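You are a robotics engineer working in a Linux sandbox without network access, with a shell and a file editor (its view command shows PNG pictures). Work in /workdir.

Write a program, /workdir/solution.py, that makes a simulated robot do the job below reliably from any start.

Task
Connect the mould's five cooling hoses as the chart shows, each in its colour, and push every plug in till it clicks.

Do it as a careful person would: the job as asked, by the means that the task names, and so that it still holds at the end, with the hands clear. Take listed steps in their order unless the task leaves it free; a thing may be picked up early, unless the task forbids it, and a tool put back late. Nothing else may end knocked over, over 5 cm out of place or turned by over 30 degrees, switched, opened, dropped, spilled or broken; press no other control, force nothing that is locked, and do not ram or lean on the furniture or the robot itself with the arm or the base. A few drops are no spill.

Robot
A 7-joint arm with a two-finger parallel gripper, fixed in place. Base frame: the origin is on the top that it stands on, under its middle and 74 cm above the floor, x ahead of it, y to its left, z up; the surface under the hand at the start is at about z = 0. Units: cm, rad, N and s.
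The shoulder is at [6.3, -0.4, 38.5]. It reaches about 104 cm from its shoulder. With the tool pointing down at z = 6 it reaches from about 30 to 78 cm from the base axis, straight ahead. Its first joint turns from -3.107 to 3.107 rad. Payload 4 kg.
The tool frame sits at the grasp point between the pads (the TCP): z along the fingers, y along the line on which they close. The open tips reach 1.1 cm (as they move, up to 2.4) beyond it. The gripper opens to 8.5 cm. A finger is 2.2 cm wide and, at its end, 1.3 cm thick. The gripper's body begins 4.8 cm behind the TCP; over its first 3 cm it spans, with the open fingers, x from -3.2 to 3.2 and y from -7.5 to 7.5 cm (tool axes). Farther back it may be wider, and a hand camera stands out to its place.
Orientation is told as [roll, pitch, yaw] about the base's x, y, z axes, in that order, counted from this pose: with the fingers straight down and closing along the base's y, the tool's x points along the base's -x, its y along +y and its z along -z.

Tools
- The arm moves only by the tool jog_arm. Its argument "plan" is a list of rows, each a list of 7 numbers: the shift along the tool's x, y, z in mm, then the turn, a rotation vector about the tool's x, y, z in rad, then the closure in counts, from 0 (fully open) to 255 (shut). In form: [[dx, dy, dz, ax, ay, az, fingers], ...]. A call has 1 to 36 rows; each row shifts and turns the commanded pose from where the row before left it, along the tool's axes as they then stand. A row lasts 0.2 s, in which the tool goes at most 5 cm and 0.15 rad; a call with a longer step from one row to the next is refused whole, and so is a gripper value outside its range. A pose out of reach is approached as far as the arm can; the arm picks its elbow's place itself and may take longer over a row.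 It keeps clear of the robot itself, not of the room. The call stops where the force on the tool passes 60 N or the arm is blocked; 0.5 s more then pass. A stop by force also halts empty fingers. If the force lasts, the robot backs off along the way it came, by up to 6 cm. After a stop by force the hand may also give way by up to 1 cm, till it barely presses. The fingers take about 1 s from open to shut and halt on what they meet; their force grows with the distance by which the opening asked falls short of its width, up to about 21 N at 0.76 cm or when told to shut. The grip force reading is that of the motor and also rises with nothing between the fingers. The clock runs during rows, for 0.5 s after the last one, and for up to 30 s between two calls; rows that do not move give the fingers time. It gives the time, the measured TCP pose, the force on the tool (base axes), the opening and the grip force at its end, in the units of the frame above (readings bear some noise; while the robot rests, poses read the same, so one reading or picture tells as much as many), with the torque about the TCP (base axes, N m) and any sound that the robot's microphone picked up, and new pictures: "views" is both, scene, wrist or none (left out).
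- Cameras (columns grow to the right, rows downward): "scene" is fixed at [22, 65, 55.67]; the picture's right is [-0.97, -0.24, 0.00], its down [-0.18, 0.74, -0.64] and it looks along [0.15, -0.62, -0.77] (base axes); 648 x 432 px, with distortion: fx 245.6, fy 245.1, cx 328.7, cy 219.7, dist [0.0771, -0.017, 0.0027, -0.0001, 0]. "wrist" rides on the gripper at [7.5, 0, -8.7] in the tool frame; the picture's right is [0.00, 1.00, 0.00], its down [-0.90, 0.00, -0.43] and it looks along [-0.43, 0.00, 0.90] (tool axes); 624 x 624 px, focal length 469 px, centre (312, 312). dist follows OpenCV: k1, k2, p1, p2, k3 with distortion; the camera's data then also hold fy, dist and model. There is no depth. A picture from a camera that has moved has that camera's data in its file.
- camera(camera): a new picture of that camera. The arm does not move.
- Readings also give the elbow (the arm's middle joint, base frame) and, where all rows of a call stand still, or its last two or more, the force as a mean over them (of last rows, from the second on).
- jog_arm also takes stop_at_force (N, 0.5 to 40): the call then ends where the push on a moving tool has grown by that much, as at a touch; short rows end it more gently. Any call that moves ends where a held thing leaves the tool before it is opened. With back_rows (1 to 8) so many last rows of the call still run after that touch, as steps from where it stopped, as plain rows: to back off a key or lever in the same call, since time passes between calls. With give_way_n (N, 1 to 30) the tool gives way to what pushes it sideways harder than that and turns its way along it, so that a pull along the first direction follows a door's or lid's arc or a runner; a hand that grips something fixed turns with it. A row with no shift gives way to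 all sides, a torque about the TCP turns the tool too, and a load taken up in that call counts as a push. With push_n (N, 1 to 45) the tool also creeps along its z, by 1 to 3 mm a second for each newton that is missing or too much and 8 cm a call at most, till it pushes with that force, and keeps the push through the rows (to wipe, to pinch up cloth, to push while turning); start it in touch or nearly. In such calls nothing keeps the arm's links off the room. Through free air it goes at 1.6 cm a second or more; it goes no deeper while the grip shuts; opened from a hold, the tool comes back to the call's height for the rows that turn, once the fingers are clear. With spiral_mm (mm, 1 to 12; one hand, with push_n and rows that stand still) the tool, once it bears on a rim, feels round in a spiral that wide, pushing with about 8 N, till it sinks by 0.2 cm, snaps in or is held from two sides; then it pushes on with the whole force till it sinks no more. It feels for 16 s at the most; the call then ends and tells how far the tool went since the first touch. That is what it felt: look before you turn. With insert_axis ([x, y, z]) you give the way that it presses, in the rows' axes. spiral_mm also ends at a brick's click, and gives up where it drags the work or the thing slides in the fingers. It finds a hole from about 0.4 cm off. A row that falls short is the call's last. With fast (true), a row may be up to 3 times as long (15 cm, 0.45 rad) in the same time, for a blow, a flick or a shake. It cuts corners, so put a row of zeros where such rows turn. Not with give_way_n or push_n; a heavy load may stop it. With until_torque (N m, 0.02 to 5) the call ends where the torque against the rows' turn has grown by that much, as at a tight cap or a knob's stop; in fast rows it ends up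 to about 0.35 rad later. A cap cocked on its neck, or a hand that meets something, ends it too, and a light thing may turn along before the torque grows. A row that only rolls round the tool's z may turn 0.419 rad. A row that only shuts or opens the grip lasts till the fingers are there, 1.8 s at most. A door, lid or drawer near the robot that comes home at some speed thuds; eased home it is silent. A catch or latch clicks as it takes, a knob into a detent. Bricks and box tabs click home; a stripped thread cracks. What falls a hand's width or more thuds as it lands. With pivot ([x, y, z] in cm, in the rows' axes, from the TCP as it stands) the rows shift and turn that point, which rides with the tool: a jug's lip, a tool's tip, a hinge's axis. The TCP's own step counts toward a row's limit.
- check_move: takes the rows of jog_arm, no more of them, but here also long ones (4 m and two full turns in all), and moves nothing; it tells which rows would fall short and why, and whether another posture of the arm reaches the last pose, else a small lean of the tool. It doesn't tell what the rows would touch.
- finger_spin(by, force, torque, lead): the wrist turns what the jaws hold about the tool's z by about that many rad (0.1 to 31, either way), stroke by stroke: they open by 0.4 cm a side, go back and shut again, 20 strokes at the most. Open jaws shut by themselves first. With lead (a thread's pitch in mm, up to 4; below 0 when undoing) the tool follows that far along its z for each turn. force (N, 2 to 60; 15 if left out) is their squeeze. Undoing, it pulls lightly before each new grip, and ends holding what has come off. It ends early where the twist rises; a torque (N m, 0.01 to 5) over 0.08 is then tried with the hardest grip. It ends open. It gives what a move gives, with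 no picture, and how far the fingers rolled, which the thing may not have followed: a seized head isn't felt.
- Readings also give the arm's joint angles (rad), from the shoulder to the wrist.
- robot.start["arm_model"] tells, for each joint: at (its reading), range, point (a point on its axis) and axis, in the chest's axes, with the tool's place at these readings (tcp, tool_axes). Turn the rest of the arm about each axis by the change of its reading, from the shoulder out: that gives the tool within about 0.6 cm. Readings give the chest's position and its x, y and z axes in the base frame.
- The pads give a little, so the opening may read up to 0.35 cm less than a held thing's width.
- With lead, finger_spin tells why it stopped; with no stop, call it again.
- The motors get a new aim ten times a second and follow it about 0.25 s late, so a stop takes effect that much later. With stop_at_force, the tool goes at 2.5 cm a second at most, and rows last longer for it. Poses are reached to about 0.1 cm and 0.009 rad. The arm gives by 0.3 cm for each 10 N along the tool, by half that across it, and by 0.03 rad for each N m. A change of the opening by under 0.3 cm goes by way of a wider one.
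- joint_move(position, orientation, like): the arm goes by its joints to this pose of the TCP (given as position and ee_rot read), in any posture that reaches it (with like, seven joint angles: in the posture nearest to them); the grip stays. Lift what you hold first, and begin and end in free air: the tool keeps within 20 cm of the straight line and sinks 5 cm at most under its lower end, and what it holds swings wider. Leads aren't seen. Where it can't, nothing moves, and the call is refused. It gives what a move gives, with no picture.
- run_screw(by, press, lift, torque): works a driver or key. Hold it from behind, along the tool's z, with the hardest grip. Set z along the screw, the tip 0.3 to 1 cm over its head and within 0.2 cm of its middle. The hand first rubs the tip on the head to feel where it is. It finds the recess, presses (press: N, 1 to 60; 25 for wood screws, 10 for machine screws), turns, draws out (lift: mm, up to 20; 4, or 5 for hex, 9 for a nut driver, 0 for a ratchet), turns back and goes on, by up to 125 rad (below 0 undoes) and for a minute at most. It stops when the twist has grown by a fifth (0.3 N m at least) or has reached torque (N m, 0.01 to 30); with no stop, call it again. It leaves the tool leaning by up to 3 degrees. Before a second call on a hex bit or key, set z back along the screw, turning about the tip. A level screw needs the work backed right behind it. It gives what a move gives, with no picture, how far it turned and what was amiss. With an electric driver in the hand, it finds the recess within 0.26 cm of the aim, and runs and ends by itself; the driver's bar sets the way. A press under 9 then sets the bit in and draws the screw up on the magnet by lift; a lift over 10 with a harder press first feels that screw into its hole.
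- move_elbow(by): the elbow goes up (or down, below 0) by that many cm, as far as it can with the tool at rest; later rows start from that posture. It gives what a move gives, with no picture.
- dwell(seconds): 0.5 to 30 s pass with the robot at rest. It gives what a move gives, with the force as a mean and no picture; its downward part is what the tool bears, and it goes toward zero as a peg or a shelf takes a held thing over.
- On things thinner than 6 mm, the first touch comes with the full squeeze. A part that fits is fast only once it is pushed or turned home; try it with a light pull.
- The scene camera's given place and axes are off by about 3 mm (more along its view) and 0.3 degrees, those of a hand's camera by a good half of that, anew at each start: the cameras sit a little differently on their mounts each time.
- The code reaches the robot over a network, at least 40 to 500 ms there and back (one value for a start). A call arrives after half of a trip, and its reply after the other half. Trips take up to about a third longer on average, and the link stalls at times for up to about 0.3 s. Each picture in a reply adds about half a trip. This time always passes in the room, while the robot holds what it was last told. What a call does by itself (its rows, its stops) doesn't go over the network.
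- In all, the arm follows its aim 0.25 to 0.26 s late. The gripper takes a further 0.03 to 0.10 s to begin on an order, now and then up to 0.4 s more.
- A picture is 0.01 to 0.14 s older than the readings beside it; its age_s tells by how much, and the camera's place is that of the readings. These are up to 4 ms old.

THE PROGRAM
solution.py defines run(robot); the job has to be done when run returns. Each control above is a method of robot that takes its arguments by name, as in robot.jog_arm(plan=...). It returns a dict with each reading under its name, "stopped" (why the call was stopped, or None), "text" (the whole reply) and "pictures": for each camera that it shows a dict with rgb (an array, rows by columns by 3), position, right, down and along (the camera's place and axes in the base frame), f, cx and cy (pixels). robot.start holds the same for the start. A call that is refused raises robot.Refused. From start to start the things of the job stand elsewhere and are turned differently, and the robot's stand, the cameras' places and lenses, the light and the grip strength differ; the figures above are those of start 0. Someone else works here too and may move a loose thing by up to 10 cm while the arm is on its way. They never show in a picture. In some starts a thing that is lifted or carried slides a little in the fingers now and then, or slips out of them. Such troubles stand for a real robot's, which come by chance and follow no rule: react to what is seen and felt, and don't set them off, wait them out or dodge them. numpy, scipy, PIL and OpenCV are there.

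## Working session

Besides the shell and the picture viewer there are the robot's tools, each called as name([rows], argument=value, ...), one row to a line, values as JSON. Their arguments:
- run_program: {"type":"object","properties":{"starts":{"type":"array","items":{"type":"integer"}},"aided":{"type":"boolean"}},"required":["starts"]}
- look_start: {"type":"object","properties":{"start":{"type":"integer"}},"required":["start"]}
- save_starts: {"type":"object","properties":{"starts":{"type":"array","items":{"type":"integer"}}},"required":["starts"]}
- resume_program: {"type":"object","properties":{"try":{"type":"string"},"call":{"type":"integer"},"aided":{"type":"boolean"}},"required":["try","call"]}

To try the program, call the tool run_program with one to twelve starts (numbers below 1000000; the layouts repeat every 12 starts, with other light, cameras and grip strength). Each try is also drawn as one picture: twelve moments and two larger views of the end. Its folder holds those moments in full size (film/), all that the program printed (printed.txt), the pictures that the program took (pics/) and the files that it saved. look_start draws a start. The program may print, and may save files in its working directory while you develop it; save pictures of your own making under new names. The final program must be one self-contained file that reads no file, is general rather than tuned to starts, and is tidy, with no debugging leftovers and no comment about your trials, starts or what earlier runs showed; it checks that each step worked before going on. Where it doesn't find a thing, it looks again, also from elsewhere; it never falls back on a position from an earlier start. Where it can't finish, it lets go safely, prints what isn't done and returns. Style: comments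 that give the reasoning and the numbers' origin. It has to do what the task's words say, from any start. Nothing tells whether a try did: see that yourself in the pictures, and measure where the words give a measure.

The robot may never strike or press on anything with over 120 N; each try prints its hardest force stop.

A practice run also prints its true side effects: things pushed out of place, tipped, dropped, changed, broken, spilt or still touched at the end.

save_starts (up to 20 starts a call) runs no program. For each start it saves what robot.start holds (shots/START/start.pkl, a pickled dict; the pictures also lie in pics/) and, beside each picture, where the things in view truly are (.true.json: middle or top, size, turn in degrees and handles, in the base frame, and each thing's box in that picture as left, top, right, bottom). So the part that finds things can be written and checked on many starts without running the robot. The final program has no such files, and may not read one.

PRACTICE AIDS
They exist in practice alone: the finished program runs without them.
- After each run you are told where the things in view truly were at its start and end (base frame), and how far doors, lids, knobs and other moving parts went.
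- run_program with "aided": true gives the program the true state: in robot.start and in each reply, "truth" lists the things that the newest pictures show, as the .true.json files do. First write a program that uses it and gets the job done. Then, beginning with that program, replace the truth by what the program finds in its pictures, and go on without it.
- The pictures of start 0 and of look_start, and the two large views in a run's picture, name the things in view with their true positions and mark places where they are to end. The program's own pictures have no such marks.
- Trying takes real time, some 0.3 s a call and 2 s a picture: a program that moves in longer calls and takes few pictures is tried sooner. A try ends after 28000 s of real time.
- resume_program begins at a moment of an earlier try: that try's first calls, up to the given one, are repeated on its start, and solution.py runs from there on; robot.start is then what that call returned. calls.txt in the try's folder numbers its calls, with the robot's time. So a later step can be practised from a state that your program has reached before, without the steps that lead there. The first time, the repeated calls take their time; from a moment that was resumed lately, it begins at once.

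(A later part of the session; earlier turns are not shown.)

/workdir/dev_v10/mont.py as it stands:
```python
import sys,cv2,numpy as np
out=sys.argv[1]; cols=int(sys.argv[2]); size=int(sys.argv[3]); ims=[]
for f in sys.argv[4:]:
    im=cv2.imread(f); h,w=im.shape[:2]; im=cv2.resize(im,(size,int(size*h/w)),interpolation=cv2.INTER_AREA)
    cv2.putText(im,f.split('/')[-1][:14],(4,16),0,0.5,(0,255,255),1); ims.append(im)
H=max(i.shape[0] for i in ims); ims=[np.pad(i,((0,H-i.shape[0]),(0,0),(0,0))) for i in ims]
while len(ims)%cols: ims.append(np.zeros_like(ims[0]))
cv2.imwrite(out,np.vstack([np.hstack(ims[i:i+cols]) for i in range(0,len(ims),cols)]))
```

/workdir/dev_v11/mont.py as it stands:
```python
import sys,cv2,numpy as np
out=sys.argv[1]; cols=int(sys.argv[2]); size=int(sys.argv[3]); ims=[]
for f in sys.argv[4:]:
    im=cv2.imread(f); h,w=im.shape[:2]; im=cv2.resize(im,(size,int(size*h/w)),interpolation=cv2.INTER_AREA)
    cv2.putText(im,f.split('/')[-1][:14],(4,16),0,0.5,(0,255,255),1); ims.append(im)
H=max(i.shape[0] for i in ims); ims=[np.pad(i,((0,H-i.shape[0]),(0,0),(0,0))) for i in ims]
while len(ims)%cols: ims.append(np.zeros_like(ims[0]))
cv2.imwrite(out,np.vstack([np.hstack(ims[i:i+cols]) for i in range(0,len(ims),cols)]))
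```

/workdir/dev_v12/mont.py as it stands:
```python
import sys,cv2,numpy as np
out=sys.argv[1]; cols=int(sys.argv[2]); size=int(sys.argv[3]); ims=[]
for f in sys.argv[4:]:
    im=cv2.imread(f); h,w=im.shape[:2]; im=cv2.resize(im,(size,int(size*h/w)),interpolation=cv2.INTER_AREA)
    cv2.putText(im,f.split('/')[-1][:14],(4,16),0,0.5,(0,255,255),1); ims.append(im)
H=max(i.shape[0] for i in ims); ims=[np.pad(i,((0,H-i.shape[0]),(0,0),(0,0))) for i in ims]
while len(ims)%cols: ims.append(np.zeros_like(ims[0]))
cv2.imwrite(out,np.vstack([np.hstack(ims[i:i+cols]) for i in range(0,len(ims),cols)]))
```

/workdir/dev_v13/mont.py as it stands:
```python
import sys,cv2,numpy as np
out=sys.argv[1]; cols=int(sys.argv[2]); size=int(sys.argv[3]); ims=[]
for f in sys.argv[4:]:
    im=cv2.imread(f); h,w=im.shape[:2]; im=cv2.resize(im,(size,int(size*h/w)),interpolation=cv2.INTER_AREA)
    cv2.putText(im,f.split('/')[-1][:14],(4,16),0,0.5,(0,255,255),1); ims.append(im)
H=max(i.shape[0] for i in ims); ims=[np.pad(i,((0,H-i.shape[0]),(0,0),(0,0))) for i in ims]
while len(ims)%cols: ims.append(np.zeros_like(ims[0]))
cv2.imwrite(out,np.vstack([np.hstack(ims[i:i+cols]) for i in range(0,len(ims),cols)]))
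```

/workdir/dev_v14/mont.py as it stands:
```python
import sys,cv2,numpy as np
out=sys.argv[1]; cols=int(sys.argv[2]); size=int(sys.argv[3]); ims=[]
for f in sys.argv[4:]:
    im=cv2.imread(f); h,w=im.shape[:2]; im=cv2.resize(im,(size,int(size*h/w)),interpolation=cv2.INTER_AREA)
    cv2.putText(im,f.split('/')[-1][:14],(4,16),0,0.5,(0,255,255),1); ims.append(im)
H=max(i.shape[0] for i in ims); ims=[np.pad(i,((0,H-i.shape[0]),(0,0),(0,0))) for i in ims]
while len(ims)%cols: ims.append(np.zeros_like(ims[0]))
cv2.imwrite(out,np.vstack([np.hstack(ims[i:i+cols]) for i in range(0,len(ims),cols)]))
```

run_program(starts=[230,231,232,233,234,235,236,237,238,239,240,241])

```text
start 230: the program ran to its end; ended at 1267 s after 510 calls; force stops 0; side effects: none; picture: runs/061_start230/film.png
truly, at the start (base frame, cm): blue hose middle [52.5, 45.8, 0.5]; hose plug middle [76.0, 46.8, 0.8], turned 178.0 degrees; hose plug middle [29.0, 45.2, 0.8], turned -167.0 degrees; red hose middle [56.5, 37.5, 0.5]; hose plug middle [83.6, 32.7, 0.8], turned 67.0 degrees; hose plug middle [29.3, 40.2, 0.8], turned 21.0 degrees; blue hose middle [45.4, 34.9, 0.7]; hose plug middle [68.5, 38.9, 0.8], turned -175.0 degrees; hose plug middle [22.3, 31.1, 0.8], turned -14.0 degrees; black hose middle [47.2, 29.4, 0.5]; hose plug middle [62.7, 29.3, 0.8], turned 0.0 degrees; hose plug middle [31.7, 29.4, 0.8], turned 1.0 degrees; red hose middle [55.9, 32.5, 0.7]; hose plug middle [83.3, 30.8, 0.8], turned 80.0 degrees; hose plug middle [28.7, 36.1, 0.8], turned 169.0 degrees
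truly, at the end (base frame, cm): blue hose middle [45.8, 23.5, 22.4]; hose plug middle [54.5, 23.8, 11.6], turned -20.0 degrees; hose plug middle [37.8, 23.8, 9.1], turned 105.0 degrees; red hose middle [48.4, 20.8, 22.2]; hose plug middle [65.5, 18.2, 11.6], turned -76.0 degrees; hose plug middle [32.2, 23.8, 9.1], turned -30.0 degrees; blue hose middle [48.5, 18.5, 21.7]; hose plug middle [60.5, 18.2, 11.6], turned -89.0 degrees; hose plug middle [37.8, 18.2, 9.1], turned 4.0 degrees; black hose middle [62.8, 24.5, 20.1]; hose plug middle [60.5, 23.9, 11.6], turned 123.0 degrees; hose plug middle [65.5, 23.8, 11.6], turned -44.0 degrees; red hose middle [43.2, 18.9, 24.0]; hose plug middle [32.2, 18.2, 9.1], turned 30.0 degrees; hose plug middle [54.5, 18.2, 11.6], turned 121.0 degrees

start 231: the program ran to its end; ended at 1547 s after 638 calls; force stops 0; side effects: none; picture: runs/061_start231/film.png
truly, at the start (base frame, cm): blue hose middle [28.1, 44.4, 0.5]; hose plug middle [44.6, 61.1, 0.8], turned -139.0 degrees; hose plug middle [11.3, 27.9, 0.8], turned -124.0 degrees; red hose middle [39.0, 48.6, 0.5]; hose plug middle [59.1, 67.5, 0.8], turned -151.0 degrees; hose plug middle [18.6, 30.2, 0.8], turned -135.0 degrees; blue hose middle [38.0, 29.4, 0.5]; hose plug middle [55.4, 45.2, 0.8], turned 58.0 degrees; hose plug middle [20.3, 13.9, 0.8], turned -87.0 degrees; black hose middle [46.3, 38.2, 1.0]; hose plug middle [54.8, 51.1, 0.8], turned 50.0 degrees; hose plug middle [36.4, 26.3, 0.9], turned -132.0 degrees; red hose middle [45.4, 43.7, 0.5]; hose plug middle [63.8, 64.1, 0.8], turned 123.0 degrees; hose plug middle [26.4, 23.8, 0.8], turned 61.0 degrees
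truly, at the end (base frame, cm): blue hose middle [49.8, 25.9, 21.8]; hose plug middle [58.2, 34.4, 11.6], turned -61.0 degrees; hose plug middle [42.2, 18.4, 9.1], turned 39.0 degrees; red hose middle [45.3, 23.3, 23.9]; hose plug middle [38.2, 14.4, 9.1], turned 76.0 degrees; hose plug middle [54.0, 30.2, 11.6], turned -179.0 degrees; blue hose middle [44.4, 27.5, 22.4]; hose plug middle [50.0, 34.2, 11.6], turned -79.0 degrees; hose plug middle [38.2, 22.3, 9.1], turned -150.0 degrees; black hose middle [56.2, 40.5, 20.1]; hose plug middle [54.2, 38.4, 11.6], turned -28.0 degrees; hose plug middle [57.8, 41.9, 11.6], turned -179.0 degrees; red hose middle [48.0, 27.4, 22.3]; hose plug middle [61.7, 38.0, 11.6], turned -46.0 degrees; hose plug middle [34.2, 18.4, 9.1], turned 75.0 degrees
Looking again: the fingers didn't close on what they were to take.

start 232: the program ran to its end; ended at 1220 s after 524 calls; force stops 0; side effects: none; picture: runs/061_start232/film.png
truly, at the start (base frame, cm): blue hose middle [19.0, 61.3, 0.5]; hose plug middle [35.5, 78.1, 0.8], turned -139.0 degrees; hose plug middle [2.3, 44.8, 0.8], turned -124.0 degrees; red hose middle [16.8, 53.9, 0.5]; hose plug middle [36.1, 73.5, 0.8], turned -146.0 degrees; hose plug middle [-2.8, 34.6, 0.8], turned -133.0 degrees; blue hose middle [29.4, 55.4, 0.8]; hose plug middle [48.2, 69.3, 0.8], turned 42.0 degrees; hose plug middle [9.8, 42.5, 0.8], turned 39.0 degrees; black hose middle [30.0, 52.9, 0.5]; hose plug middle [38.7, 65.7, 0.8], turned 61.0 degrees; hose plug middle [20.1, 40.9, 0.8], turned 46.0 degrees; red hose middle [26.9, 54.0, 0.5]; hose plug middle [45.1, 74.6, 0.8], turned 55.0 degrees; hose plug middle [8.5, 33.7, 0.8], turned 34.0 degrees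; hose chart middle [62.1, 40.9, 13.3], turned -149.0 degrees
truly, at the end (base frame, cm): blue hose middle [29.7, 42.1, 22.3]; hose plug middle [35.9, 48.3, 11.6], turned 68.0 degrees; hose plug middle [24.1, 36.5, 9.1], turned 136.0 degrees; red hose middle [32.0, 36.1, 24.1]; hose plug middle [39.8, 44.3, 11.6], turned 15.0 degrees; hose plug middle [24.1, 28.6, 9.1], turned 165.0 degrees; blue hose middle [36.2, 40.1, 21.7]; hose plug middle [44.0, 48.6, 11.6], turned 99.0 degrees; hose plug middle [28.0, 32.5, 9.1], turned 136.0 degrees; black hose middle [42.0, 53.8, 20.1]; hose plug middle [43.7, 56.1, 11.6], turned -1.0 degrees; hose plug middle [40.1, 52.5, 11.6], turned 104.0 degrees; red hose middle [33.6, 42.0, 22.2]; hose plug middle [47.6, 52.1, 11.6], turned -31.0 degrees; hose plug middle [20.1, 32.5, 9.1], turned 0.0 degrees

start 233: the program ran to its end; ended at 1268 s after 508 calls; force stops 0; side effects: none; picture: runs/061_start233/film.png
truly, at the start (base frame, cm): blue hose middle [26.7, 48.5, 0.5]; hose plug middle [43.1, 65.3, 0.8], turned -139.0 degrees; hose plug middle [10.0, 32.0, 0.8], turned -124.0 degrees; red hose middle [34.9, 39.4, 1.0]; hose plug middle [49.5, 62.7, 0.8], turned 52.0 degrees; hose plug middle [18.7, 17.4, 0.8], turned 48.0 degrees; blue hose middle [40.5, 42.3, 0.7]; hose plug middle [59.3, 56.1, 0.8], turned 87.0 degrees; hose plug middle [19.3, 32.6, 0.8], turned 18.0 degrees; black hose middle [41.0, 39.2, 1.0]; hose plug middle [51.1, 51.0, 0.8], turned 142.0 degrees; hose plug middle [30.8, 27.6, 0.8], turned -44.0 degrees; red hose middle [37.4, 41.2, 0.5]; hose plug middle [56.3, 61.0, 0.8], turned 87.0 degrees; hose plug middle [16.1, 23.9, 0.8], turned 28.0 degrees
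truly, at the end (base frame, cm): blue hose middle [43.0, 25.6, 21.8]; hose plug middle [51.1, 34.4, 11.6], turned -61.0 degrees; hose plug middle [35.1, 18.4, 9.1], turned 107.0 degrees; red hose middle [38.9, 22.0, 24.0]; hose plug middle [46.9, 30.2, 11.6], turned 77.0 degrees; hose plug middle [31.1, 14.5, 9.1], turned 136.0 degrees; blue hose middle [36.2, 28.6, 22.3]; hose plug middle [31.1, 22.4, 9.1], turned 81.0 degrees; hose plug middle [42.9, 34.2, 11.6], turned 135.0 degrees; black hose middle [48.5, 40.4, 20.1]; hose plug middle [47.1, 38.4, 11.6], turned -169.0 degrees; hose plug middle [50.7, 41.9, 11.6], turned -57.0 degrees; red hose middle [40.6, 27.8, 22.3]; hose plug middle [54.7, 38.0, 11.6], turned -56.0 degrees; hose plug middle [27.1, 18.4, 9.1], turned 74.0 degrees

start 234: the program ran to its end; ended at 1411 s after 549 calls; force stops 0; side effects: none; picture: runs/061_start234/film.png
truly, at the start (base frame, cm): blue hose middle [13.8, 48.6, 0.5]; hose plug middle [29.7, 65.9, 0.8], turned -137.0 degrees; hose plug middle [-2.4, 31.5, 0.8], turned -121.0 degrees; red hose middle [12.8, 43.4, 0.5]; hose plug middle [31.9, 63.2, 0.8], turned -150.0 degrees; hose plug middle [-6.7, 24.0, 0.8], turned -132.0 degrees; blue hose middle [17.0, 42.4, 0.5]; hose plug middle [33.5, 59.2, 0.8], turned 62.0 degrees; hose plug middle [0.2, 25.9, 0.8], turned -117.0 degrees; black hose middle [22.4, 41.2, 1.0]; hose plug middle [34.7, 50.4, 0.8], turned 37.0 degrees; hose plug middle [8.4, 34.7, 1.4], turned 137.0 degrees; red hose middle [24.8, 44.4, 0.5]; hose plug middle [42.5, 65.4, 0.8], turned -163.0 degrees; hose plug middle [7.0, 23.4, 0.8], turned -116.0 degrees
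truly, at the end (base frame, cm): blue hose middle [32.2, 29.8, 21.7]; hose plug middle [40.5, 38.0, 11.6], turned 54.0 degrees; hose plug middle [24.5, 21.9, 9.1], turned 135.0 degrees; red hose middle [27.4, 26.4, 23.9]; hose plug middle [36.3, 33.7, 11.6], turned -75.0 degrees; hose plug middle [20.5, 18.0, 9.1], turned -55.0 degrees; blue hose middle [26.2, 31.0, 22.4]; hose plug middle [32.3, 37.7, 11.6], turned -60.0 degrees; hose plug middle [20.5, 25.8, 9.1], turned 171.0 degrees; black hose middle [38.3, 43.6, 20.1]; hose plug middle [36.5, 42.0, 11.6], turned -123.0 degrees; hose plug middle [40.2, 45.4, 11.6], turned -122.0 degrees; red hose middle [30.4, 31.1, 22.4]; hose plug middle [44.1, 41.5, 11.6], turned -112.0 degrees; hose plug middle [16.6, 21.9, 9.1], turned -60.0 degrees

start 235: the program ran to its end; ended at 1249 s after 524 calls; force stops 0; side effects: none; picture: runs/061_start235/film.png
truly, at the start (base frame, cm): blue hose middle [23.3, 64.5, 0.5]; hose plug middle [40.4, 80.6, 0.8], turned -142.0 degrees; hose plug middle [5.9, 48.7, 0.8], turned -122.0 degrees; red hose middle [18.7, 47.5, 0.9]; hose plug middle [41.6, 61.4, 1.1], turned 170.0 degrees; hose plug middle [0.0, 27.7, 0.8], turned -42.0 degrees; blue hose middle [20.5, 51.3, 0.8]; hose plug middle [37.6, 67.2, 0.8], turned 64.0 degrees; hose plug middle [1.5, 37.7, 0.8], turned 61.0 degrees; black hose middle [26.5, 47.5, 0.5]; hose plug middle [37.0, 58.8, 0.8], turned -89.0 degrees; hose plug middle [15.7, 36.3, 0.8], turned 46.0 degrees; red hose middle [23.8, 47.9, 0.5]; hose plug middle [41.3, 69.2, 0.8], turned 93.0 degrees; hose plug middle [6.0, 26.9, 0.8], turned 11.0 degrees
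truly, at the end (base frame, cm): blue hose middle [36.3, 40.0, 21.8]; hose plug middle [44.0, 48.6, 11.6], turned 0.0 degrees; hose plug middle [28.0, 32.5, 9.1], turned 166.0 degrees; red hose middle [31.1, 36.1, 24.0]; hose plug middle [39.8, 44.3, 11.6], turned -46.0 degrees; hose plug middle [24.0, 28.6, 9.2], turned 75.0 degrees; blue hose middle [29.4, 42.1, 22.4]; hose plug middle [35.8, 48.3, 11.6], turned -99.0 degrees; hose plug middle [24.0, 36.5, 9.1], turned -45.0 degrees; black hose middle [42.0, 54.6, 20.1]; hose plug middle [40.1, 52.6, 11.6], turned -25.0 degrees; hose plug middle [43.7, 56.0, 11.6], turned -180.0 degrees; red hose middle [33.3, 42.2, 22.3]; hose plug middle [47.5, 52.1, 11.7], turned -31.0 degrees; hose plug middle [20.1, 32.6, 9.1], turned 6.0 degrees

start 236: the program ran to its end; ended at 1255 s after 496 calls; force stops 0; side effects: none; picture: runs/061_start236/film.png
truly, at the start (base frame, cm): blue hose middle [53.8, -23.5, 0.5]; hose plug middle [69.5, -40.8, 0.8], turned 123.0 degrees; hose plug middle [39.9, -4.7, 0.8], turned 125.0 degrees; red hose middle [42.0, -13.3, 0.7]; hose plug middle [64.9, -27.7, 0.8], turned 157.0 degrees; hose plug middle [23.5, 6.6, 0.8], turned -157.0 degrees; blue hose middle [36.6, -13.9, 0.5]; hose plug middle [54.4, -29.4, 0.8], turned 134.0 degrees; hose plug middle [19.1, 1.8, 0.8], turned 151.0 degrees; black hose middle [36.9, -22.7, 0.9]; hose plug middle [46.1, -35.2, 0.8], turned -59.0 degrees; hose plug middle [26.9, -10.9, 0.9], turned 133.0 degrees; red hose middle [36.7, -21.1, 0.5]; hose plug middle [57.4, -38.8, 0.8], turned 119.0 degrees; hose plug middle [14.6, -4.9, 0.8], turned 173.0 degrees; hose chart middle [36.5, -63.2, 13.3], turned 124.0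 degrees
truly, at the end (base frame, cm): blue hose middle [29.5, -32.0, 21.8]; hose plug middle [38.0, -40.5, 11.6], turned -166.0 degrees; hose plug middle [22.0, -24.4, 9.1], turned 14.0 degrees; red hose middle [25.2, -27.7, 24.0]; hose plug middle [33.7, -36.3, 11.6], turned -165.0 degrees; hose plug middle [18.0, -20.5, 9.1], turned -30.0 degrees; blue hose middle [30.9, -26.4, 22.4]; hose plug middle [37.7, -32.3, 11.6], turned -151.0 degrees; hose plug middle [25.9, -20.5, 9.1], turned 49.0 degrees; black hose middle [44.0, -38.5, 20.1]; hose plug middle [42.0, -36.5, 11.6], turned -106.0 degrees; hose plug middle [45.5, -40.1, 11.6], turned 84.0 degrees; red hose middle [30.8, -30.3, 22.3]; hose plug middle [41.5, -44.0, 11.6], turned 150.0 degrees; hose plug middle [21.9, -16.6, 9.1], turned 36.0 degrees

start 237: the program ran to its end; ended at 1170 s after 520 calls; force stops 0; side effects: none; picture: runs/061_start237/film.png
truly, at the start (base frame, cm): blue hose middle [61.3, -32.3, 0.5]; hose plug middle [79.1, -47.7, 0.8], turned 134.0 degrees; hose plug middle [43.8, -16.6, 0.8], turned 151.0 degrees; red hose middle [46.8, -21.4, 0.5]; hose plug middle [65.6, -41.4, 0.8], turned 118.0 degrees; hose plug middle [28.4, -1.0, 0.8], turned 136.0 degrees; blue hose middle [41.9, -30.3, 0.5]; hose plug middle [61.5, -43.2, 0.8], turned 142.0 degrees; hose plug middle [22.4, -17.1, 0.8], turned 159.0 degrees; black hose middle [48.2, -43.7, 0.5]; hose plug middle [57.7, -56.1, 0.8], turned -108.0 degrees; hose plug middle [39.1, -31.1, 0.8], turned -59.0 degrees; red hose middle [48.6, -30.6, 0.5]; hose plug middle [69.6, -48.4, 0.8], turned 125.0 degrees; hose plug middle [28.0, -12.4, 0.8], turned 142.0 degrees
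truly, at the end (base frame, cm): blue hose middle [36.0, -36.6, 22.3]; hose plug middle [29.4, -31.1, 9.1], turned -122.0 degrees; hose plug middle [41.3, -43.0, 11.6], turned 76.0 degrees; red hose middle [34.6, -40.8, 22.3]; hose plug middle [45.1, -54.6, 11.6], turned -136.0 degrees; hose plug middle [25.5, -27.2, 9.1], turned -15.0 degrees; blue hose middle [33.1, -43.3, 21.8]; hose plug middle [41.6, -51.1, 11.6], turned -69.0 degrees; hose plug middle [25.5, -35.1, 9.1], turned 61.0 degrees; black hose middle [47.8, -44.0, 0.5]; hose plug middle [58.4, -55.5, 0.9], turned 5.0 degrees; hose plug middle [38.1, -31.9, 0.8], turned -54.0 degrees; red hose middle [29.0, -39.0, 24.0]; hose plug middle [37.3, -46.9, 11.6], turned -15.0 degrees; hose plug middle [21.5, -31.1, 9.1], turned 46.0 degrees
Looking again: the hose is caught.
Looking again: the hose is caught.
Looking again: the hose is caught.
Looking again: a black hose is trapped.
Looking again: a black hose is trapped.
Giving up: a black hose is trapped.
Not done: the black hose from 4 to 1.

start 238: the program ran to its end; ended at 1288 s after 599 calls; force stops 0; side effects: none; picture: runs/061_start238/film.png
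truly, at the start (base frame, cm): blue hose middle [61.9, 25.0, 0.5]; hose plug middle [85.4, 25.2, 0.8], turned 176.0 degrees; hose plug middle [38.4, 25.2, 0.8], turned -169.0 degrees; red hose middle [43.7, 22.2, 0.5]; hose plug middle [71.2, 21.9, 0.8], turned 166.0 degrees; hose plug middle [16.2, 23.1, 0.8], turned -179.0 degrees; blue hose middle [47.0, 18.0, 0.5]; hose plug middle [70.5, 18.2, 0.8], turned 176.0 degrees; hose plug middle [23.5, 18.2, 0.8], turned -170.0 degrees; black hose middle [59.5, 13.1, 0.5]; hose plug middle [74.9, 14.7, 0.8], turned 9.0 degrees; hose plug middle [44.0, 12.4, 0.8], turned -2.0 degrees; red hose middle [49.5, 11.2, 0.5]; hose plug middle [76.9, 12.8, 0.8], turned 166.0 degrees; hose plug middle [22.0, 11.1, 0.8], turned 176.0 degrees; hose chart middle [83.8, -24.6, 13.3], turned 163.0 degrees
truly, at the end (base frame, cm): blue hose middle [45.8, 3.8, 22.4]; hose plug middle [54.5, 3.9, 11.7], turned 32.0 degrees; hose plug middle [37.8, 3.8, 9.1], turned 106.0 degrees; red hose middle [42.5, -1.5, 24.0]; hose plug middle [54.5, -1.8, 11.6], turned -105.0 degrees; hose plug middle [32.2, -1.8, 9.1], turned 31.0 degrees; blue hose middle [48.5, -2.3, 21.8]; hose plug middle [60.5, -1.8, 11.6], turned -106.0 degrees; hose plug middle [37.8, -1.8, 9.1], turned 63.0 degrees; black hose middle [62.9, 4.2, 20.1]; hose plug middle [65.5, 3.8, 11.6], turned 180.0 degrees; hose plug middle [60.5, 3.8, 11.6], turned -101.0 degrees; red hose middle [48.7, 0.5, 22.3]; hose plug middle [65.5, -1.8, 11.6], turned -31.0 degrees; hose plug middle [32.2, 3.8, 9.1], turned 105.0 degrees
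Looking again: the plug didn't click in socket 1.

start 239: the program ran to its end; ended at 1214 s after 530 calls; force stops 0; side effects: none; picture: runs/061_start239/film.png
truly, at the start (base frame, cm): blue hose middle [56.6, -10.0, 0.5]; hose plug middle [33.0, -10.0, 0.8], turned -4.0 degrees; hose plug middle [80.1, -10.4, 0.8], turned 10.0 degrees; red hose middle [52.4, 3.2, 0.5]; hose plug middle [24.9, 3.4, 0.8], turned -25.0 degrees; hose plug middle [79.8, 3.8, 0.8], turned -3.0 degrees; blue hose middle [46.1, 7.3, 5.9]; hose plug middle [60.5, -7.6, 0.9], turned 57.0 degrees; black hose middle [53.4, 6.4, 0.5]; hose plug middle [37.9, 7.1, 0.8], turned 179.0 degrees; hose plug middle [68.9, 5.5, 0.8], turned 176.0 degrees; red hose middle [45.3, -1.2, 0.5]; hose plug middle [18.6, -6.8, 0.8], turned 2.0 degrees; hose plug middle [72.6, 0.2, 0.8], turned 4.0 degrees
truly, at the end (base frame, cm): blue hose middle [56.2, 17.3, 21.8]; hose plug middle [44.5, 16.8, 11.6], turned 141.0 degrees; hose plug middle [67.2, 16.7, 9.1], turned -75.0 degrees; red hose middle [56.7, 13.6, 22.2]; hose plug middle [39.5, 16.8, 11.6], turned 90.0 degrees; hose plug middle [72.8, 11.1, 9.1], turned 136.0 degrees; blue hose middle [59.3, 10.5, 22.4]; hose plug middle [50.5, 11.2, 11.6], turned -105.0 degrees; hose plug middle [67.2, 11.1, 9.1], turned 45.0 degrees; black hose middle [41.8, 11.1, 20.2]; hose plug middle [39.5, 11.2, 11.6], turned 36.0 degrees; hose plug middle [44.5, 11.2, 11.6], turned 46.0 degrees; red hose middle [61.6, 15.6, 24.0]; hose plug middle [72.8, 16.7, 9.1], turned 150.0 degrees; hose plug middle [50.5, 16.8, 11.6], turned -54.0 degrees

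start 240: the program ran to its end; ended at 1306 s after 518 calls; force stops 0; side effects: none; picture: runs/061_start240/film.png
truly, at the start (base frame, cm): blue hose middle [38.4, 35.4, 0.8]; hose plug middle [61.6, 36.7, 0.8], turned 137.0 degrees; hose plug middle [16.4, 28.3, 1.5], turned -86.0 degrees; red hose middle [34.2, 33.9, 0.5]; hose plug middle [61.7, 32.8, 0.8], turned 160.0 degrees; hose plug middle [6.9, 36.7, 0.8], turned 174.0 degrees; blue hose middle [31.4, 28.6, 0.5]; hose plug middle [54.9, 28.8, 0.8], turned 7.0 degrees; hose plug middle [7.9, 28.9, 0.8], turned -7.0 degrees; black hose middle [36.4, 19.0, 0.5]; hose plug middle [51.9, 18.6, 0.8], turned 5.0 degrees; hose plug middle [20.9, 20.1, 0.8], turned -5.0 degrees; red hose middle [40.8, 21.1, 0.5]; hose plug middle [68.2, 17.8, 0.8], turned 143.0 degrees; hose plug middle [13.5, 24.3, 0.8], turned 180.0 degrees
truly, at the end (base frame, cm): blue hose middle [38.3, 7.6, 21.8]; hose plug middle [50.5, 8.2, 11.6], turned -119.0 degrees; hose plug middle [27.8, 8.2, 9.1], turned 39.0 degrees; red hose middle [32.6, 8.2, 24.1]; hose plug middle [44.5, 8.2, 11.6], turned -105.0 degrees; hose plug middle [22.2, 8.2, 9.1], turned 36.0 degrees; blue hose middle [35.5, 12.2, 22.3]; hose plug middle [44.5, 13.8, 11.6], turned -105.0 degrees; hose plug middle [27.8, 13.8, 9.1], turned 97.0 degrees; black hose middle [53.0, 14.3, 20.0]; hose plug middle [50.5, 13.9, 11.6], turned 73.0 degrees; hose plug middle [55.5, 13.8, 11.6], turned 16.0 degrees; red hose middle [38.5, 11.6, 22.2]; hose plug middle [55.5, 8.2, 11.6], turned -90.0 degrees; hose plug middle [22.2, 13.8, 9.1], turned 36.0 degrees

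start 241: the program ran to its end; ended at 1466 s after 575 calls; force stops 0; side effects: none; picture: runs/061_start241/film.png
truly, at the start (base frame, cm): blue hose middle [23.8, 63.5, 0.5]; hose plug middle [42.3, 77.8, 0.8], turned -151.0 degrees; hose plug middle [5.2, 49.3, 0.8], turned -151.0 degrees; red hose middle [15.7, 47.2, 1.0]; hose plug middle [25.4, 72.5, 1.0], turned -101.0 degrees; hose plug middle [0.8, 24.4, 0.8], turned 46.0 degrees; blue hose middle [19.8, 58.1, 0.8]; hose plug middle [32.3, 78.0, 0.8], turned 38.0 degrees; hose plug middle [6.1, 39.2, 0.8], turned 47.0 degrees; black hose middle [26.1, 48.1, 0.5]; hose plug middle [36.1, 60.0, 0.8], turned 113.0 degrees; hose plug middle [15.9, 36.4, 0.8], turned 47.0 degrees; red hose middle [21.1, 48.5, 0.7]; hose plug middle [41.6, 66.7, 0.8], turned 47.0 degrees; hose plug middle [-0.9, 32.0, 0.8], turned 39.0 degrees
truly, at the end (base frame, cm): blue hose middle [26.8, 38.0, 22.3]; hose plug middle [32.3, 44.8, 11.6], turned 9.0 degrees; hose plug middle [20.5, 32.9, 9.1], turned 150.0 degrees; red hose middle [29.3, 40.5, 22.1]; hose plug middle [44.0, 48.6, 11.6], turned 30.0 degrees; hose plug middle [16.6, 29.0, 9.1], turned -104.0 degrees; blue hose middle [33.4, 36.0, 21.6]; hose plug middle [40.6, 45.1, 11.6], turned 91.0 degrees; hose plug middle [24.5, 29.0, 9.1], turned 150.0 degrees; black hose middle [38.6, 51.1, 20.1]; hose plug middle [36.6, 49.0, 11.6], turned -29.0 degrees; hose plug middle [40.2, 52.5, 11.6], turned -179.0 degrees; red hose middle [30.4, 30.9, 23.6]; hose plug middle [36.3, 40.8, 11.6], turned 71.0 degrees; hose plug middle [20.5, 25.0, 9.1], turned 150.0 degrees
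```

View /workdir/runs/061_start238/film.png

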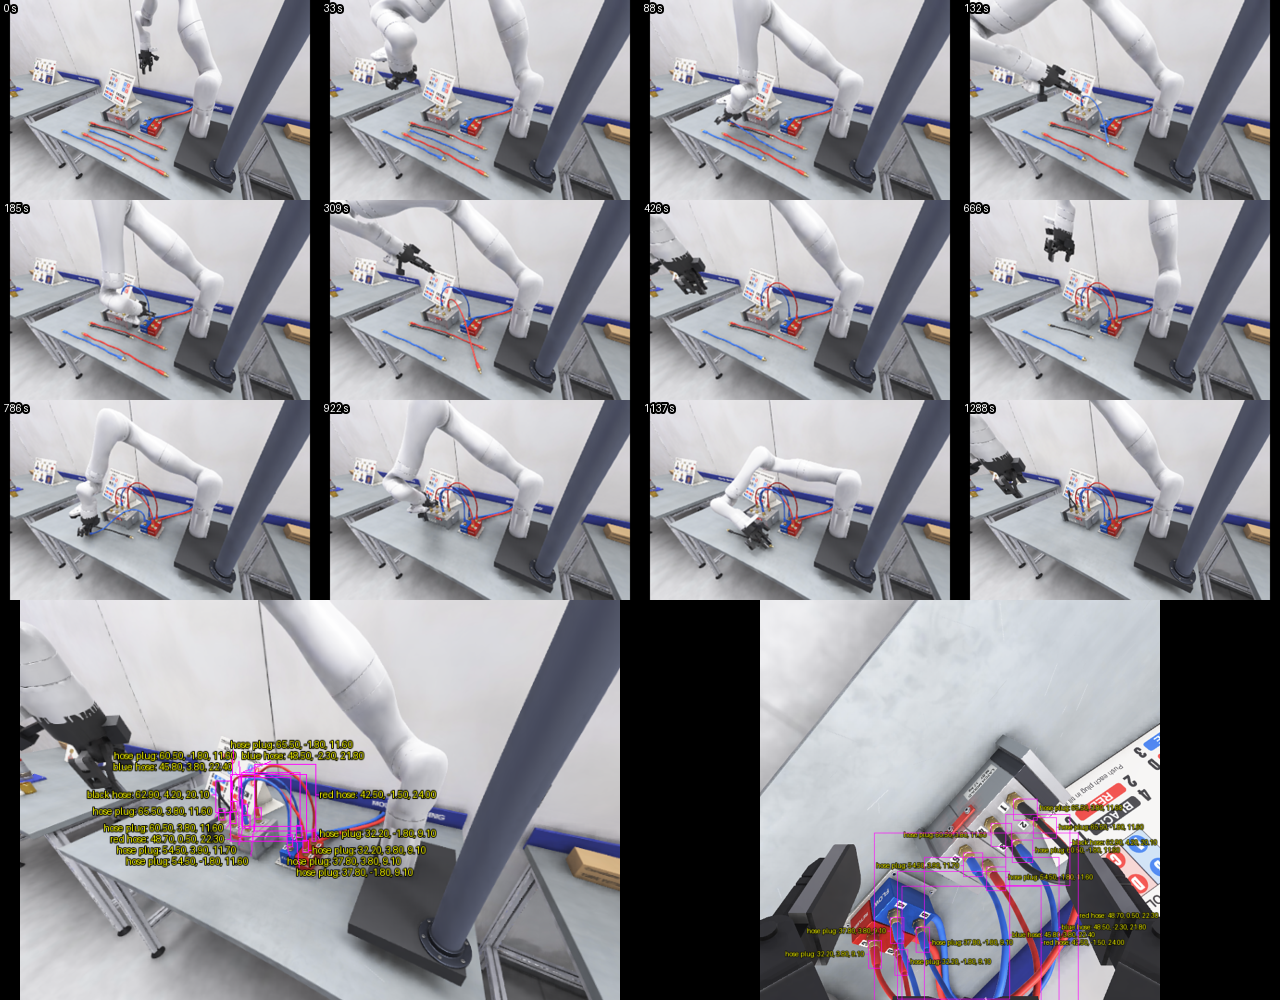

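View /workdir/runs/061_start237/film.png

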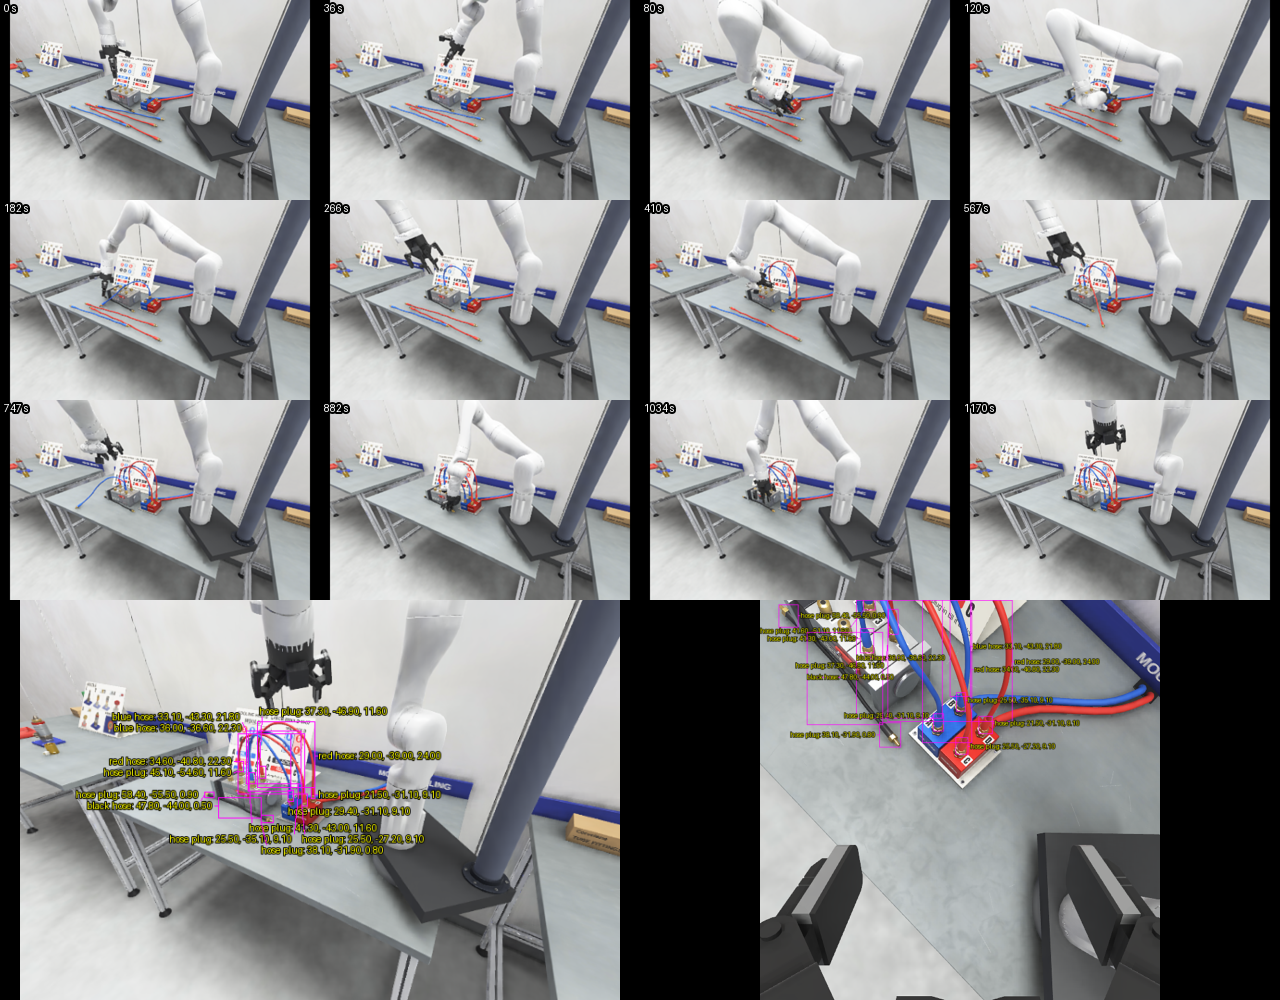

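```bash
cd /workdir; ls runs | grep start9$; ls dev
```

```text
52: blind search swung forearm into wall -> lookouts/find rework; 57 layout 9). then: haul tilt, lan15:- layout 9: black hose is pinned in the far end plate; runs 017-028: not freed by 34 N sideways/up, wiggling, push_n 45 (arm reports "blocked" at ~34 N). Decision: detect, don't yank, finish the rest, report. dev/exp.py run start survey file = experiment on
009_start9
013_start9
014_start9
016_start9
037_start9
base0.py
chk.py
cl.sh
crop.py
dbg.py
e1.py
e2.py
e3.py
e4.py
e5.py
e6.py
e7.py
e8.py
e9.py
ed.py
exp.py
fake.py
falls.pkl
kin.py
lg.sh
mk.sh
mont.py
o.py
off.py
p1_geom.py
p2_arm.py
p3_view.py
p4_plug.py
p5_hold.py
p6_station.py
p7_plan.py
p8_job.py
rp.py
sm.sh
st.py
station.pkl
strip.py
sv.py
t1.py
t10.py
t11.py
t12.py
t13.py
t14.py
t15.py
t16.py
t17.py
t18.py
t19.py
t2.py
t20.py
t21.py
t22.py
t23.py
t24.py
t25.py
t26.py
t27.py
t28.py
t3.py
t4.py
t5.py
t6.py
t7.py
t8.py
t9.py
u.py
x1.py
```

```bash
cd /workdir; ls runs | sed -n '/^01[6-9]\|^02[0-9]\|^037/p' | tr '\n' ' '; for r in runs/01[7-9]* runs/02[0-8]* runs/037*; do echo "== $r"; head -c 500 $r/printed.txt; done | cut -c1-200 | head -90; cat dev/exp.py | head -30; cat dev/x1.py | head -50
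```

```text
016_start9 017_start21 018_start21 019_start21 020_start21 021_start21 022_start21 023_start21 024_start21 025_start21 026_start21 027_start21 028_start21 029_start24 029_start25 029_start26 029_start27 029_start28 029_start29 029_start30 029_start31 029_start32 029_start33 029_start34 029_start35 037_start9 == runs/017_start21
0 0
Traceback (most recent call last):
  File "solution.py", line 1859, in run
    go(job)
    ~~^^^^^
  File "solution.py", line 1875, in go
    print('lean', np.degrees(lean[owner[k]]), st.local(hold.p), hold.R[:, 2] @ st.axes)
                                        ^
UnboundLoca== runs/018_start21
5 5
lean 25.0 [-12.13   9.08   2.72] [ 0.38 -0.06 -0.92]
taken [-12.1    9.04   2.67] F [ 0.14 -0.14 -0.2 ] 0.65
up [-11.18   8.89   5.6 ] F [-2.19  1.34 -0.3 ] 0.65
arc False [-10.59  11.54   5.65] F [-0.57  0.42 -0.4 ] 0.65
arc False [-9.67 14.1   5.58] F [ 0.07 -0.49 -0.4 ] 0.65
arc False [-8.5  16.49  5.62] F [-0.49 -0.5  -0.3 ] 0.65
arc False [-7.05 18.7   5.62] F [-0.07 -0.21  0.4 ] 0.65
arc False [-5.36 20.77  5.67] F [ 0.35 -0.21 -0.9 ] 0.65
arc False [-3.36 22.6   5.61] F [-0.07 -0.07 -== runs/019_start21
5 5
lean 25.0 [-12.13   9.08   2.72] [ 0.38 -0.06 -0.92]
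taken [-12.2    8.98   2.67] F [-0.28 -0.85  0.8 ] 0.66
up [-11.22   8.9    5.64] F [-2.76 -0.22 -0.4 ] 0.66
arc False [-4.18 21.99  5.64] F [-0.21  0.49 -1.4 ] 0.66
arc False [ 7.53 26.69  5.7 ] F [ 0.21 -0.21 -0.4 ] 0.66
pull [ 7.34 27.33  5.8 ] [ 0.21 -0.64 -0.1 ] 0.66
pull [ 7.17 28.02  6.06] [ 0.14 -1.13  0.  ] 0.66
pull [ 7.15 28.2   6.11] [ 0.07 -2.76  0.1 ] 0.66
pull [ 6.95 28.63  6.18] [  1.78 -12.51  -4.1 ] 0.66
pull [ 6.95 28.67== runs/020_start21
5 5
lean 25.0 [-12.13   9.08   2.72] [ 0.38 -0.06 -0.92]
taken [-12.16   9.08   2.69] F [-1.2  -0.07  0.1 ] 0.62
up [-11.21   8.91   5.7 ] F [-1.7   0.28  0.8 ] 0.62
arc False [-4.07 21.94  5.69] F [-0.99  0.42 -0.1 ] 0.62
arc False [ 7.72 26.61  5.78] F [-0.78  0.35 -0.5 ] 0.62
[ 7.41 27.9   6.12] None
pulled [ 7.39 27.99  6.14] F [ 0.92 -0.64 -0.6 ] 0.62
[ 7.08 28.57  6.43] None
pulled [ 7.07 28.57  6.41] F [ 0.43 -7.78 -0.9 ] 0.62
== runs/021_start21
5 5
lean 25.0 [-12.13   9.08   2.72] [ 0.38 -0.06 -0.92]
taken [-12.12   9.07   2.82] F [ 6.36 -0.7   5.2 ] 0.65
up [-11.35   8.9    5.62] F [-2.05 -0.36 -0.7 ] 0.65
tilted [-11.68   9.07   6.42] F [-21.36   5.63  -6.2 ] 0.67
[-0.29  0.06 -0.96]
arc True [-11.47   9.07   6.37] F [-2.76  1.62 -3.  ] 0.67
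arc True [-10.89   9.95   6.68] F [-1.42  1.27  1.  ] 0.67
[-0.7   1.05  0.2   1.36 -0.28  1.03 -0.14]
[-11.01   9.65   8.22] stopped in row 15: the arm was blocked; the commanded pose is now the== runs/022_start21
[[ 7.61 11.04  0.79]
 [ 7.1  12.44  1.  ]
 [ 6.71 13.87  1.17]
 [ 6.4  15.33  1.35]
 [ 6.21 16.81  1.46]
 [ 6.08 18.3   1.43]
 [ 6.1  19.79  1.29]
 [ 6.19 21.18  1.17]
 [ 6.26 22.67  1.11]
 [ 6.25 24.17  1.11]
 [ 6.17 25.67  1.18]]
40 40
lean 25.0 [ 5.6  25.06  3.27] [ 0.23  0.47 -0.85]
taken [ 5.63 25.08  3.26] F [ 0.07 -0.07  0.2 ] 0.7
up [ 8.99 24.52  4.67] F [ 0.71 -0.42 -0.1 ] 0.7
20 [ 9.3 26.1  4.4] stopped in row 13: the force on the tool changed by as much as was asked; the commanded po
== runs/023_start21
47 42
lean 25.0 [ 6.17 24.67  3.62] [-0.    0.57 -0.82]
taken [ 6.12 24.72  3.59] F [ 0.14  0.42 -0.4 ] 0.63
up [ 8.97 24.11  5.01] F [-0.64  0.64 -0.9 ] 0.63
20 [ 9.3  25.75  4.69] stopped in row 13: the force on the tool changed by as much as was asked; the commanded po
pulled [ 9.33 25.75  4.65] F [-0.56 -3.39  0.6 ] 0.63
30 [ 8.95 26.    3.37] stopped in row 26: the arm was blocked; the commanded pose is now the measured one
pulled [ 8.98 26.02  3.42] F [-0.21 -4.6   1.5 ] 0.63
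40 [ 9.28 25.== runs/024_start21
0 0
Traceback (most recent call last):
  File "solution.py", line 1859, in run
    go(job)
# exp.py run start survey file : builds ../solution.py = program + embedded station state + experiment (must define go(job))
import sys, pickle, base64, glob
run, n, k, f = int(sys.argv[1]), int(sys.argv[2]), int(sys.argv[3]), sys.argv[4]
import os, numpy as np
d = pickle.load(open('/workdir/runs/%03d_start%d/survey%02d.pkl' % (run, n, k), 'rb'))
s = pickle.load(open(f'/workdir/shots/{n if os.path.exists(f"/workdir/shots/{n}") else n % 12}/start.pkl', 'rb'))
s = {a: b for a, b in s.items() if a != 'pictures'} | {'pictures': {'wrist': {a: b for a, b in s['pictures']['wrist'].items() if a != 'rgb'}}}
def plain(x):
    if isinstance(x, np.ndarray): return x.tolist()
    if isinstance(x, np.generic): return x.item()
    if isinstance(x, dict): return {a: plain(b) for a, b in x.items()}
    if isinstance(x, (list, tuple)): return [plain(b) for b in x]
    return x
src = ''.join(open(x).read() for x in ['p1_geom.py', 'dbg.py'] + sorted(glob.glob('p[2-9]*.py')))
src += f'''
STATE = {plain({a: b for a, b in d.items() if a not in ('eyes', 'ages', 'blocks')})!r}
START = {plain(s)!r}
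def run(robot):
    class R:
        start = START
        def __getattr__(s, a): return getattr(robot, a)
    job = Job(R()); st = job.station; d = STATE
    job.arm.closure = 0
    job.arm.read(robot.dwell(seconds=0.5))
    S = {{k: np.array(v) for k, v in d['sockets'].items()}}; o, ax, yaw = d['frame']; m = np.mean([S[x] for x in 'ABCD'], 0); e = S['A'] - S['C'] + S['B'] - S['D']
    st.furnish(np.r_[o[:2], yaw], np.r_[m[:2], math.atan2(e[1], e[0])]); st.sockets = S; st.mount.error = np.array(d['error'])
    st.hoses = [Hose(np.array(h[0]), [Plug(**p) for p in h[1]], *h[2:]) for h in d['hoses']]
    st.home = set(d['home']); st.edge = d['edge']
    go(job)
''' + open(f).read()
def run(robot):
    job = Job(robot); arm, st = job.arm, job.station
    arm.line(arm.p + 8 * UP, step=4); st.survey(st.find())
    move = job.chooser.choose()
    if not isinstance(move, Connect): job.shift(move); st.survey(); move = job.chooser.choose()
    def leave(length, liked):
        outward = -unit(arm.R[:, 2] * [1, 1, 0]); side = np.cross(UP, outward)
        liked = liked - 2 * side * (liked @ side)   # the wrong way
        arm.line(arm.p + st.planner(arm.opening).way_out(arm.q, length, liked)[0]); log_scene(job)
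        for k in range(4):
            way = st.planner(arm.opening).way_out(arm.q, 8, UP + 0.4 * outward)
            arm.line(arm.p + way[0], step=1.0, stop_at_force=4)
            log('rise', k, way[0] @ st.axes, st.local(arm.p), arm.stopped, arm.heard); log_scene(job)
            if arm.stopped: break
    job.withdraw = leave
    job.connect(move)
    st.survey()head: cannot open 'runs/037_start9/printed.txt' for reading: No such file or directory
```

```bash
cd /workdir; grep -n camera runs/061_start237/calls.txt | tail -32 | cut -c1-80; cat /tmp/m.py
```

```text
399:399 922.0 s camera
401:401 925.1 s camera
406:406 941.2 s camera
410:410 946.2 s camera
423:423 983.7 s camera
427:427 990.1 s camera
430:430 996.2 s camera
434:434 1002.4 s camera
436:436 1005.7 s camera
439:439 1010.5 s camera
443:443 1018.2 s camera
465:465 1073.2 s camera
468:468 1079.8 s camera
471:471 1085.2 s camera
473:473 1088.2 s camera
475:475 1091.0 s camera
478:478 1095.2 s camera
482:482 1102.7 s camera
484:484 1108.4 s camera
487:487 1113.2 s camera
490:490 1118.6 s camera
492:492 1121.6 s camera
494:494 1124.3 s camera
497:497 1128.7 s camera
501:501 1136.2 s camera
503:503 1142.0 s camera
506:506 1146.8 s camera
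509:509 1152.2 s camera
511:511 1155.3 s camera
513:513 1158.0 s camera
516:516 1162.3 s camera
520:520 1169.8 s camera
import sys,glob,os,subprocess
d=sys.argv[1]; ids=[int(x) for x in sys.argv[2].split(',')]
files = sorted(glob.glob(d + '/pics/*wrist.png'), key=lambda f: int(os.path.basename(f).split('_')[0]))
num = dict(zip([0] + [int(l.split()[0]) for l in open(d + '/calls.txt') if 'camera' in l], files))
subprocess.run(['python3','dev/mont.py','v/a.png',sys.argv[3],sys.argv[4]]+[num[i] for i in ids])
```

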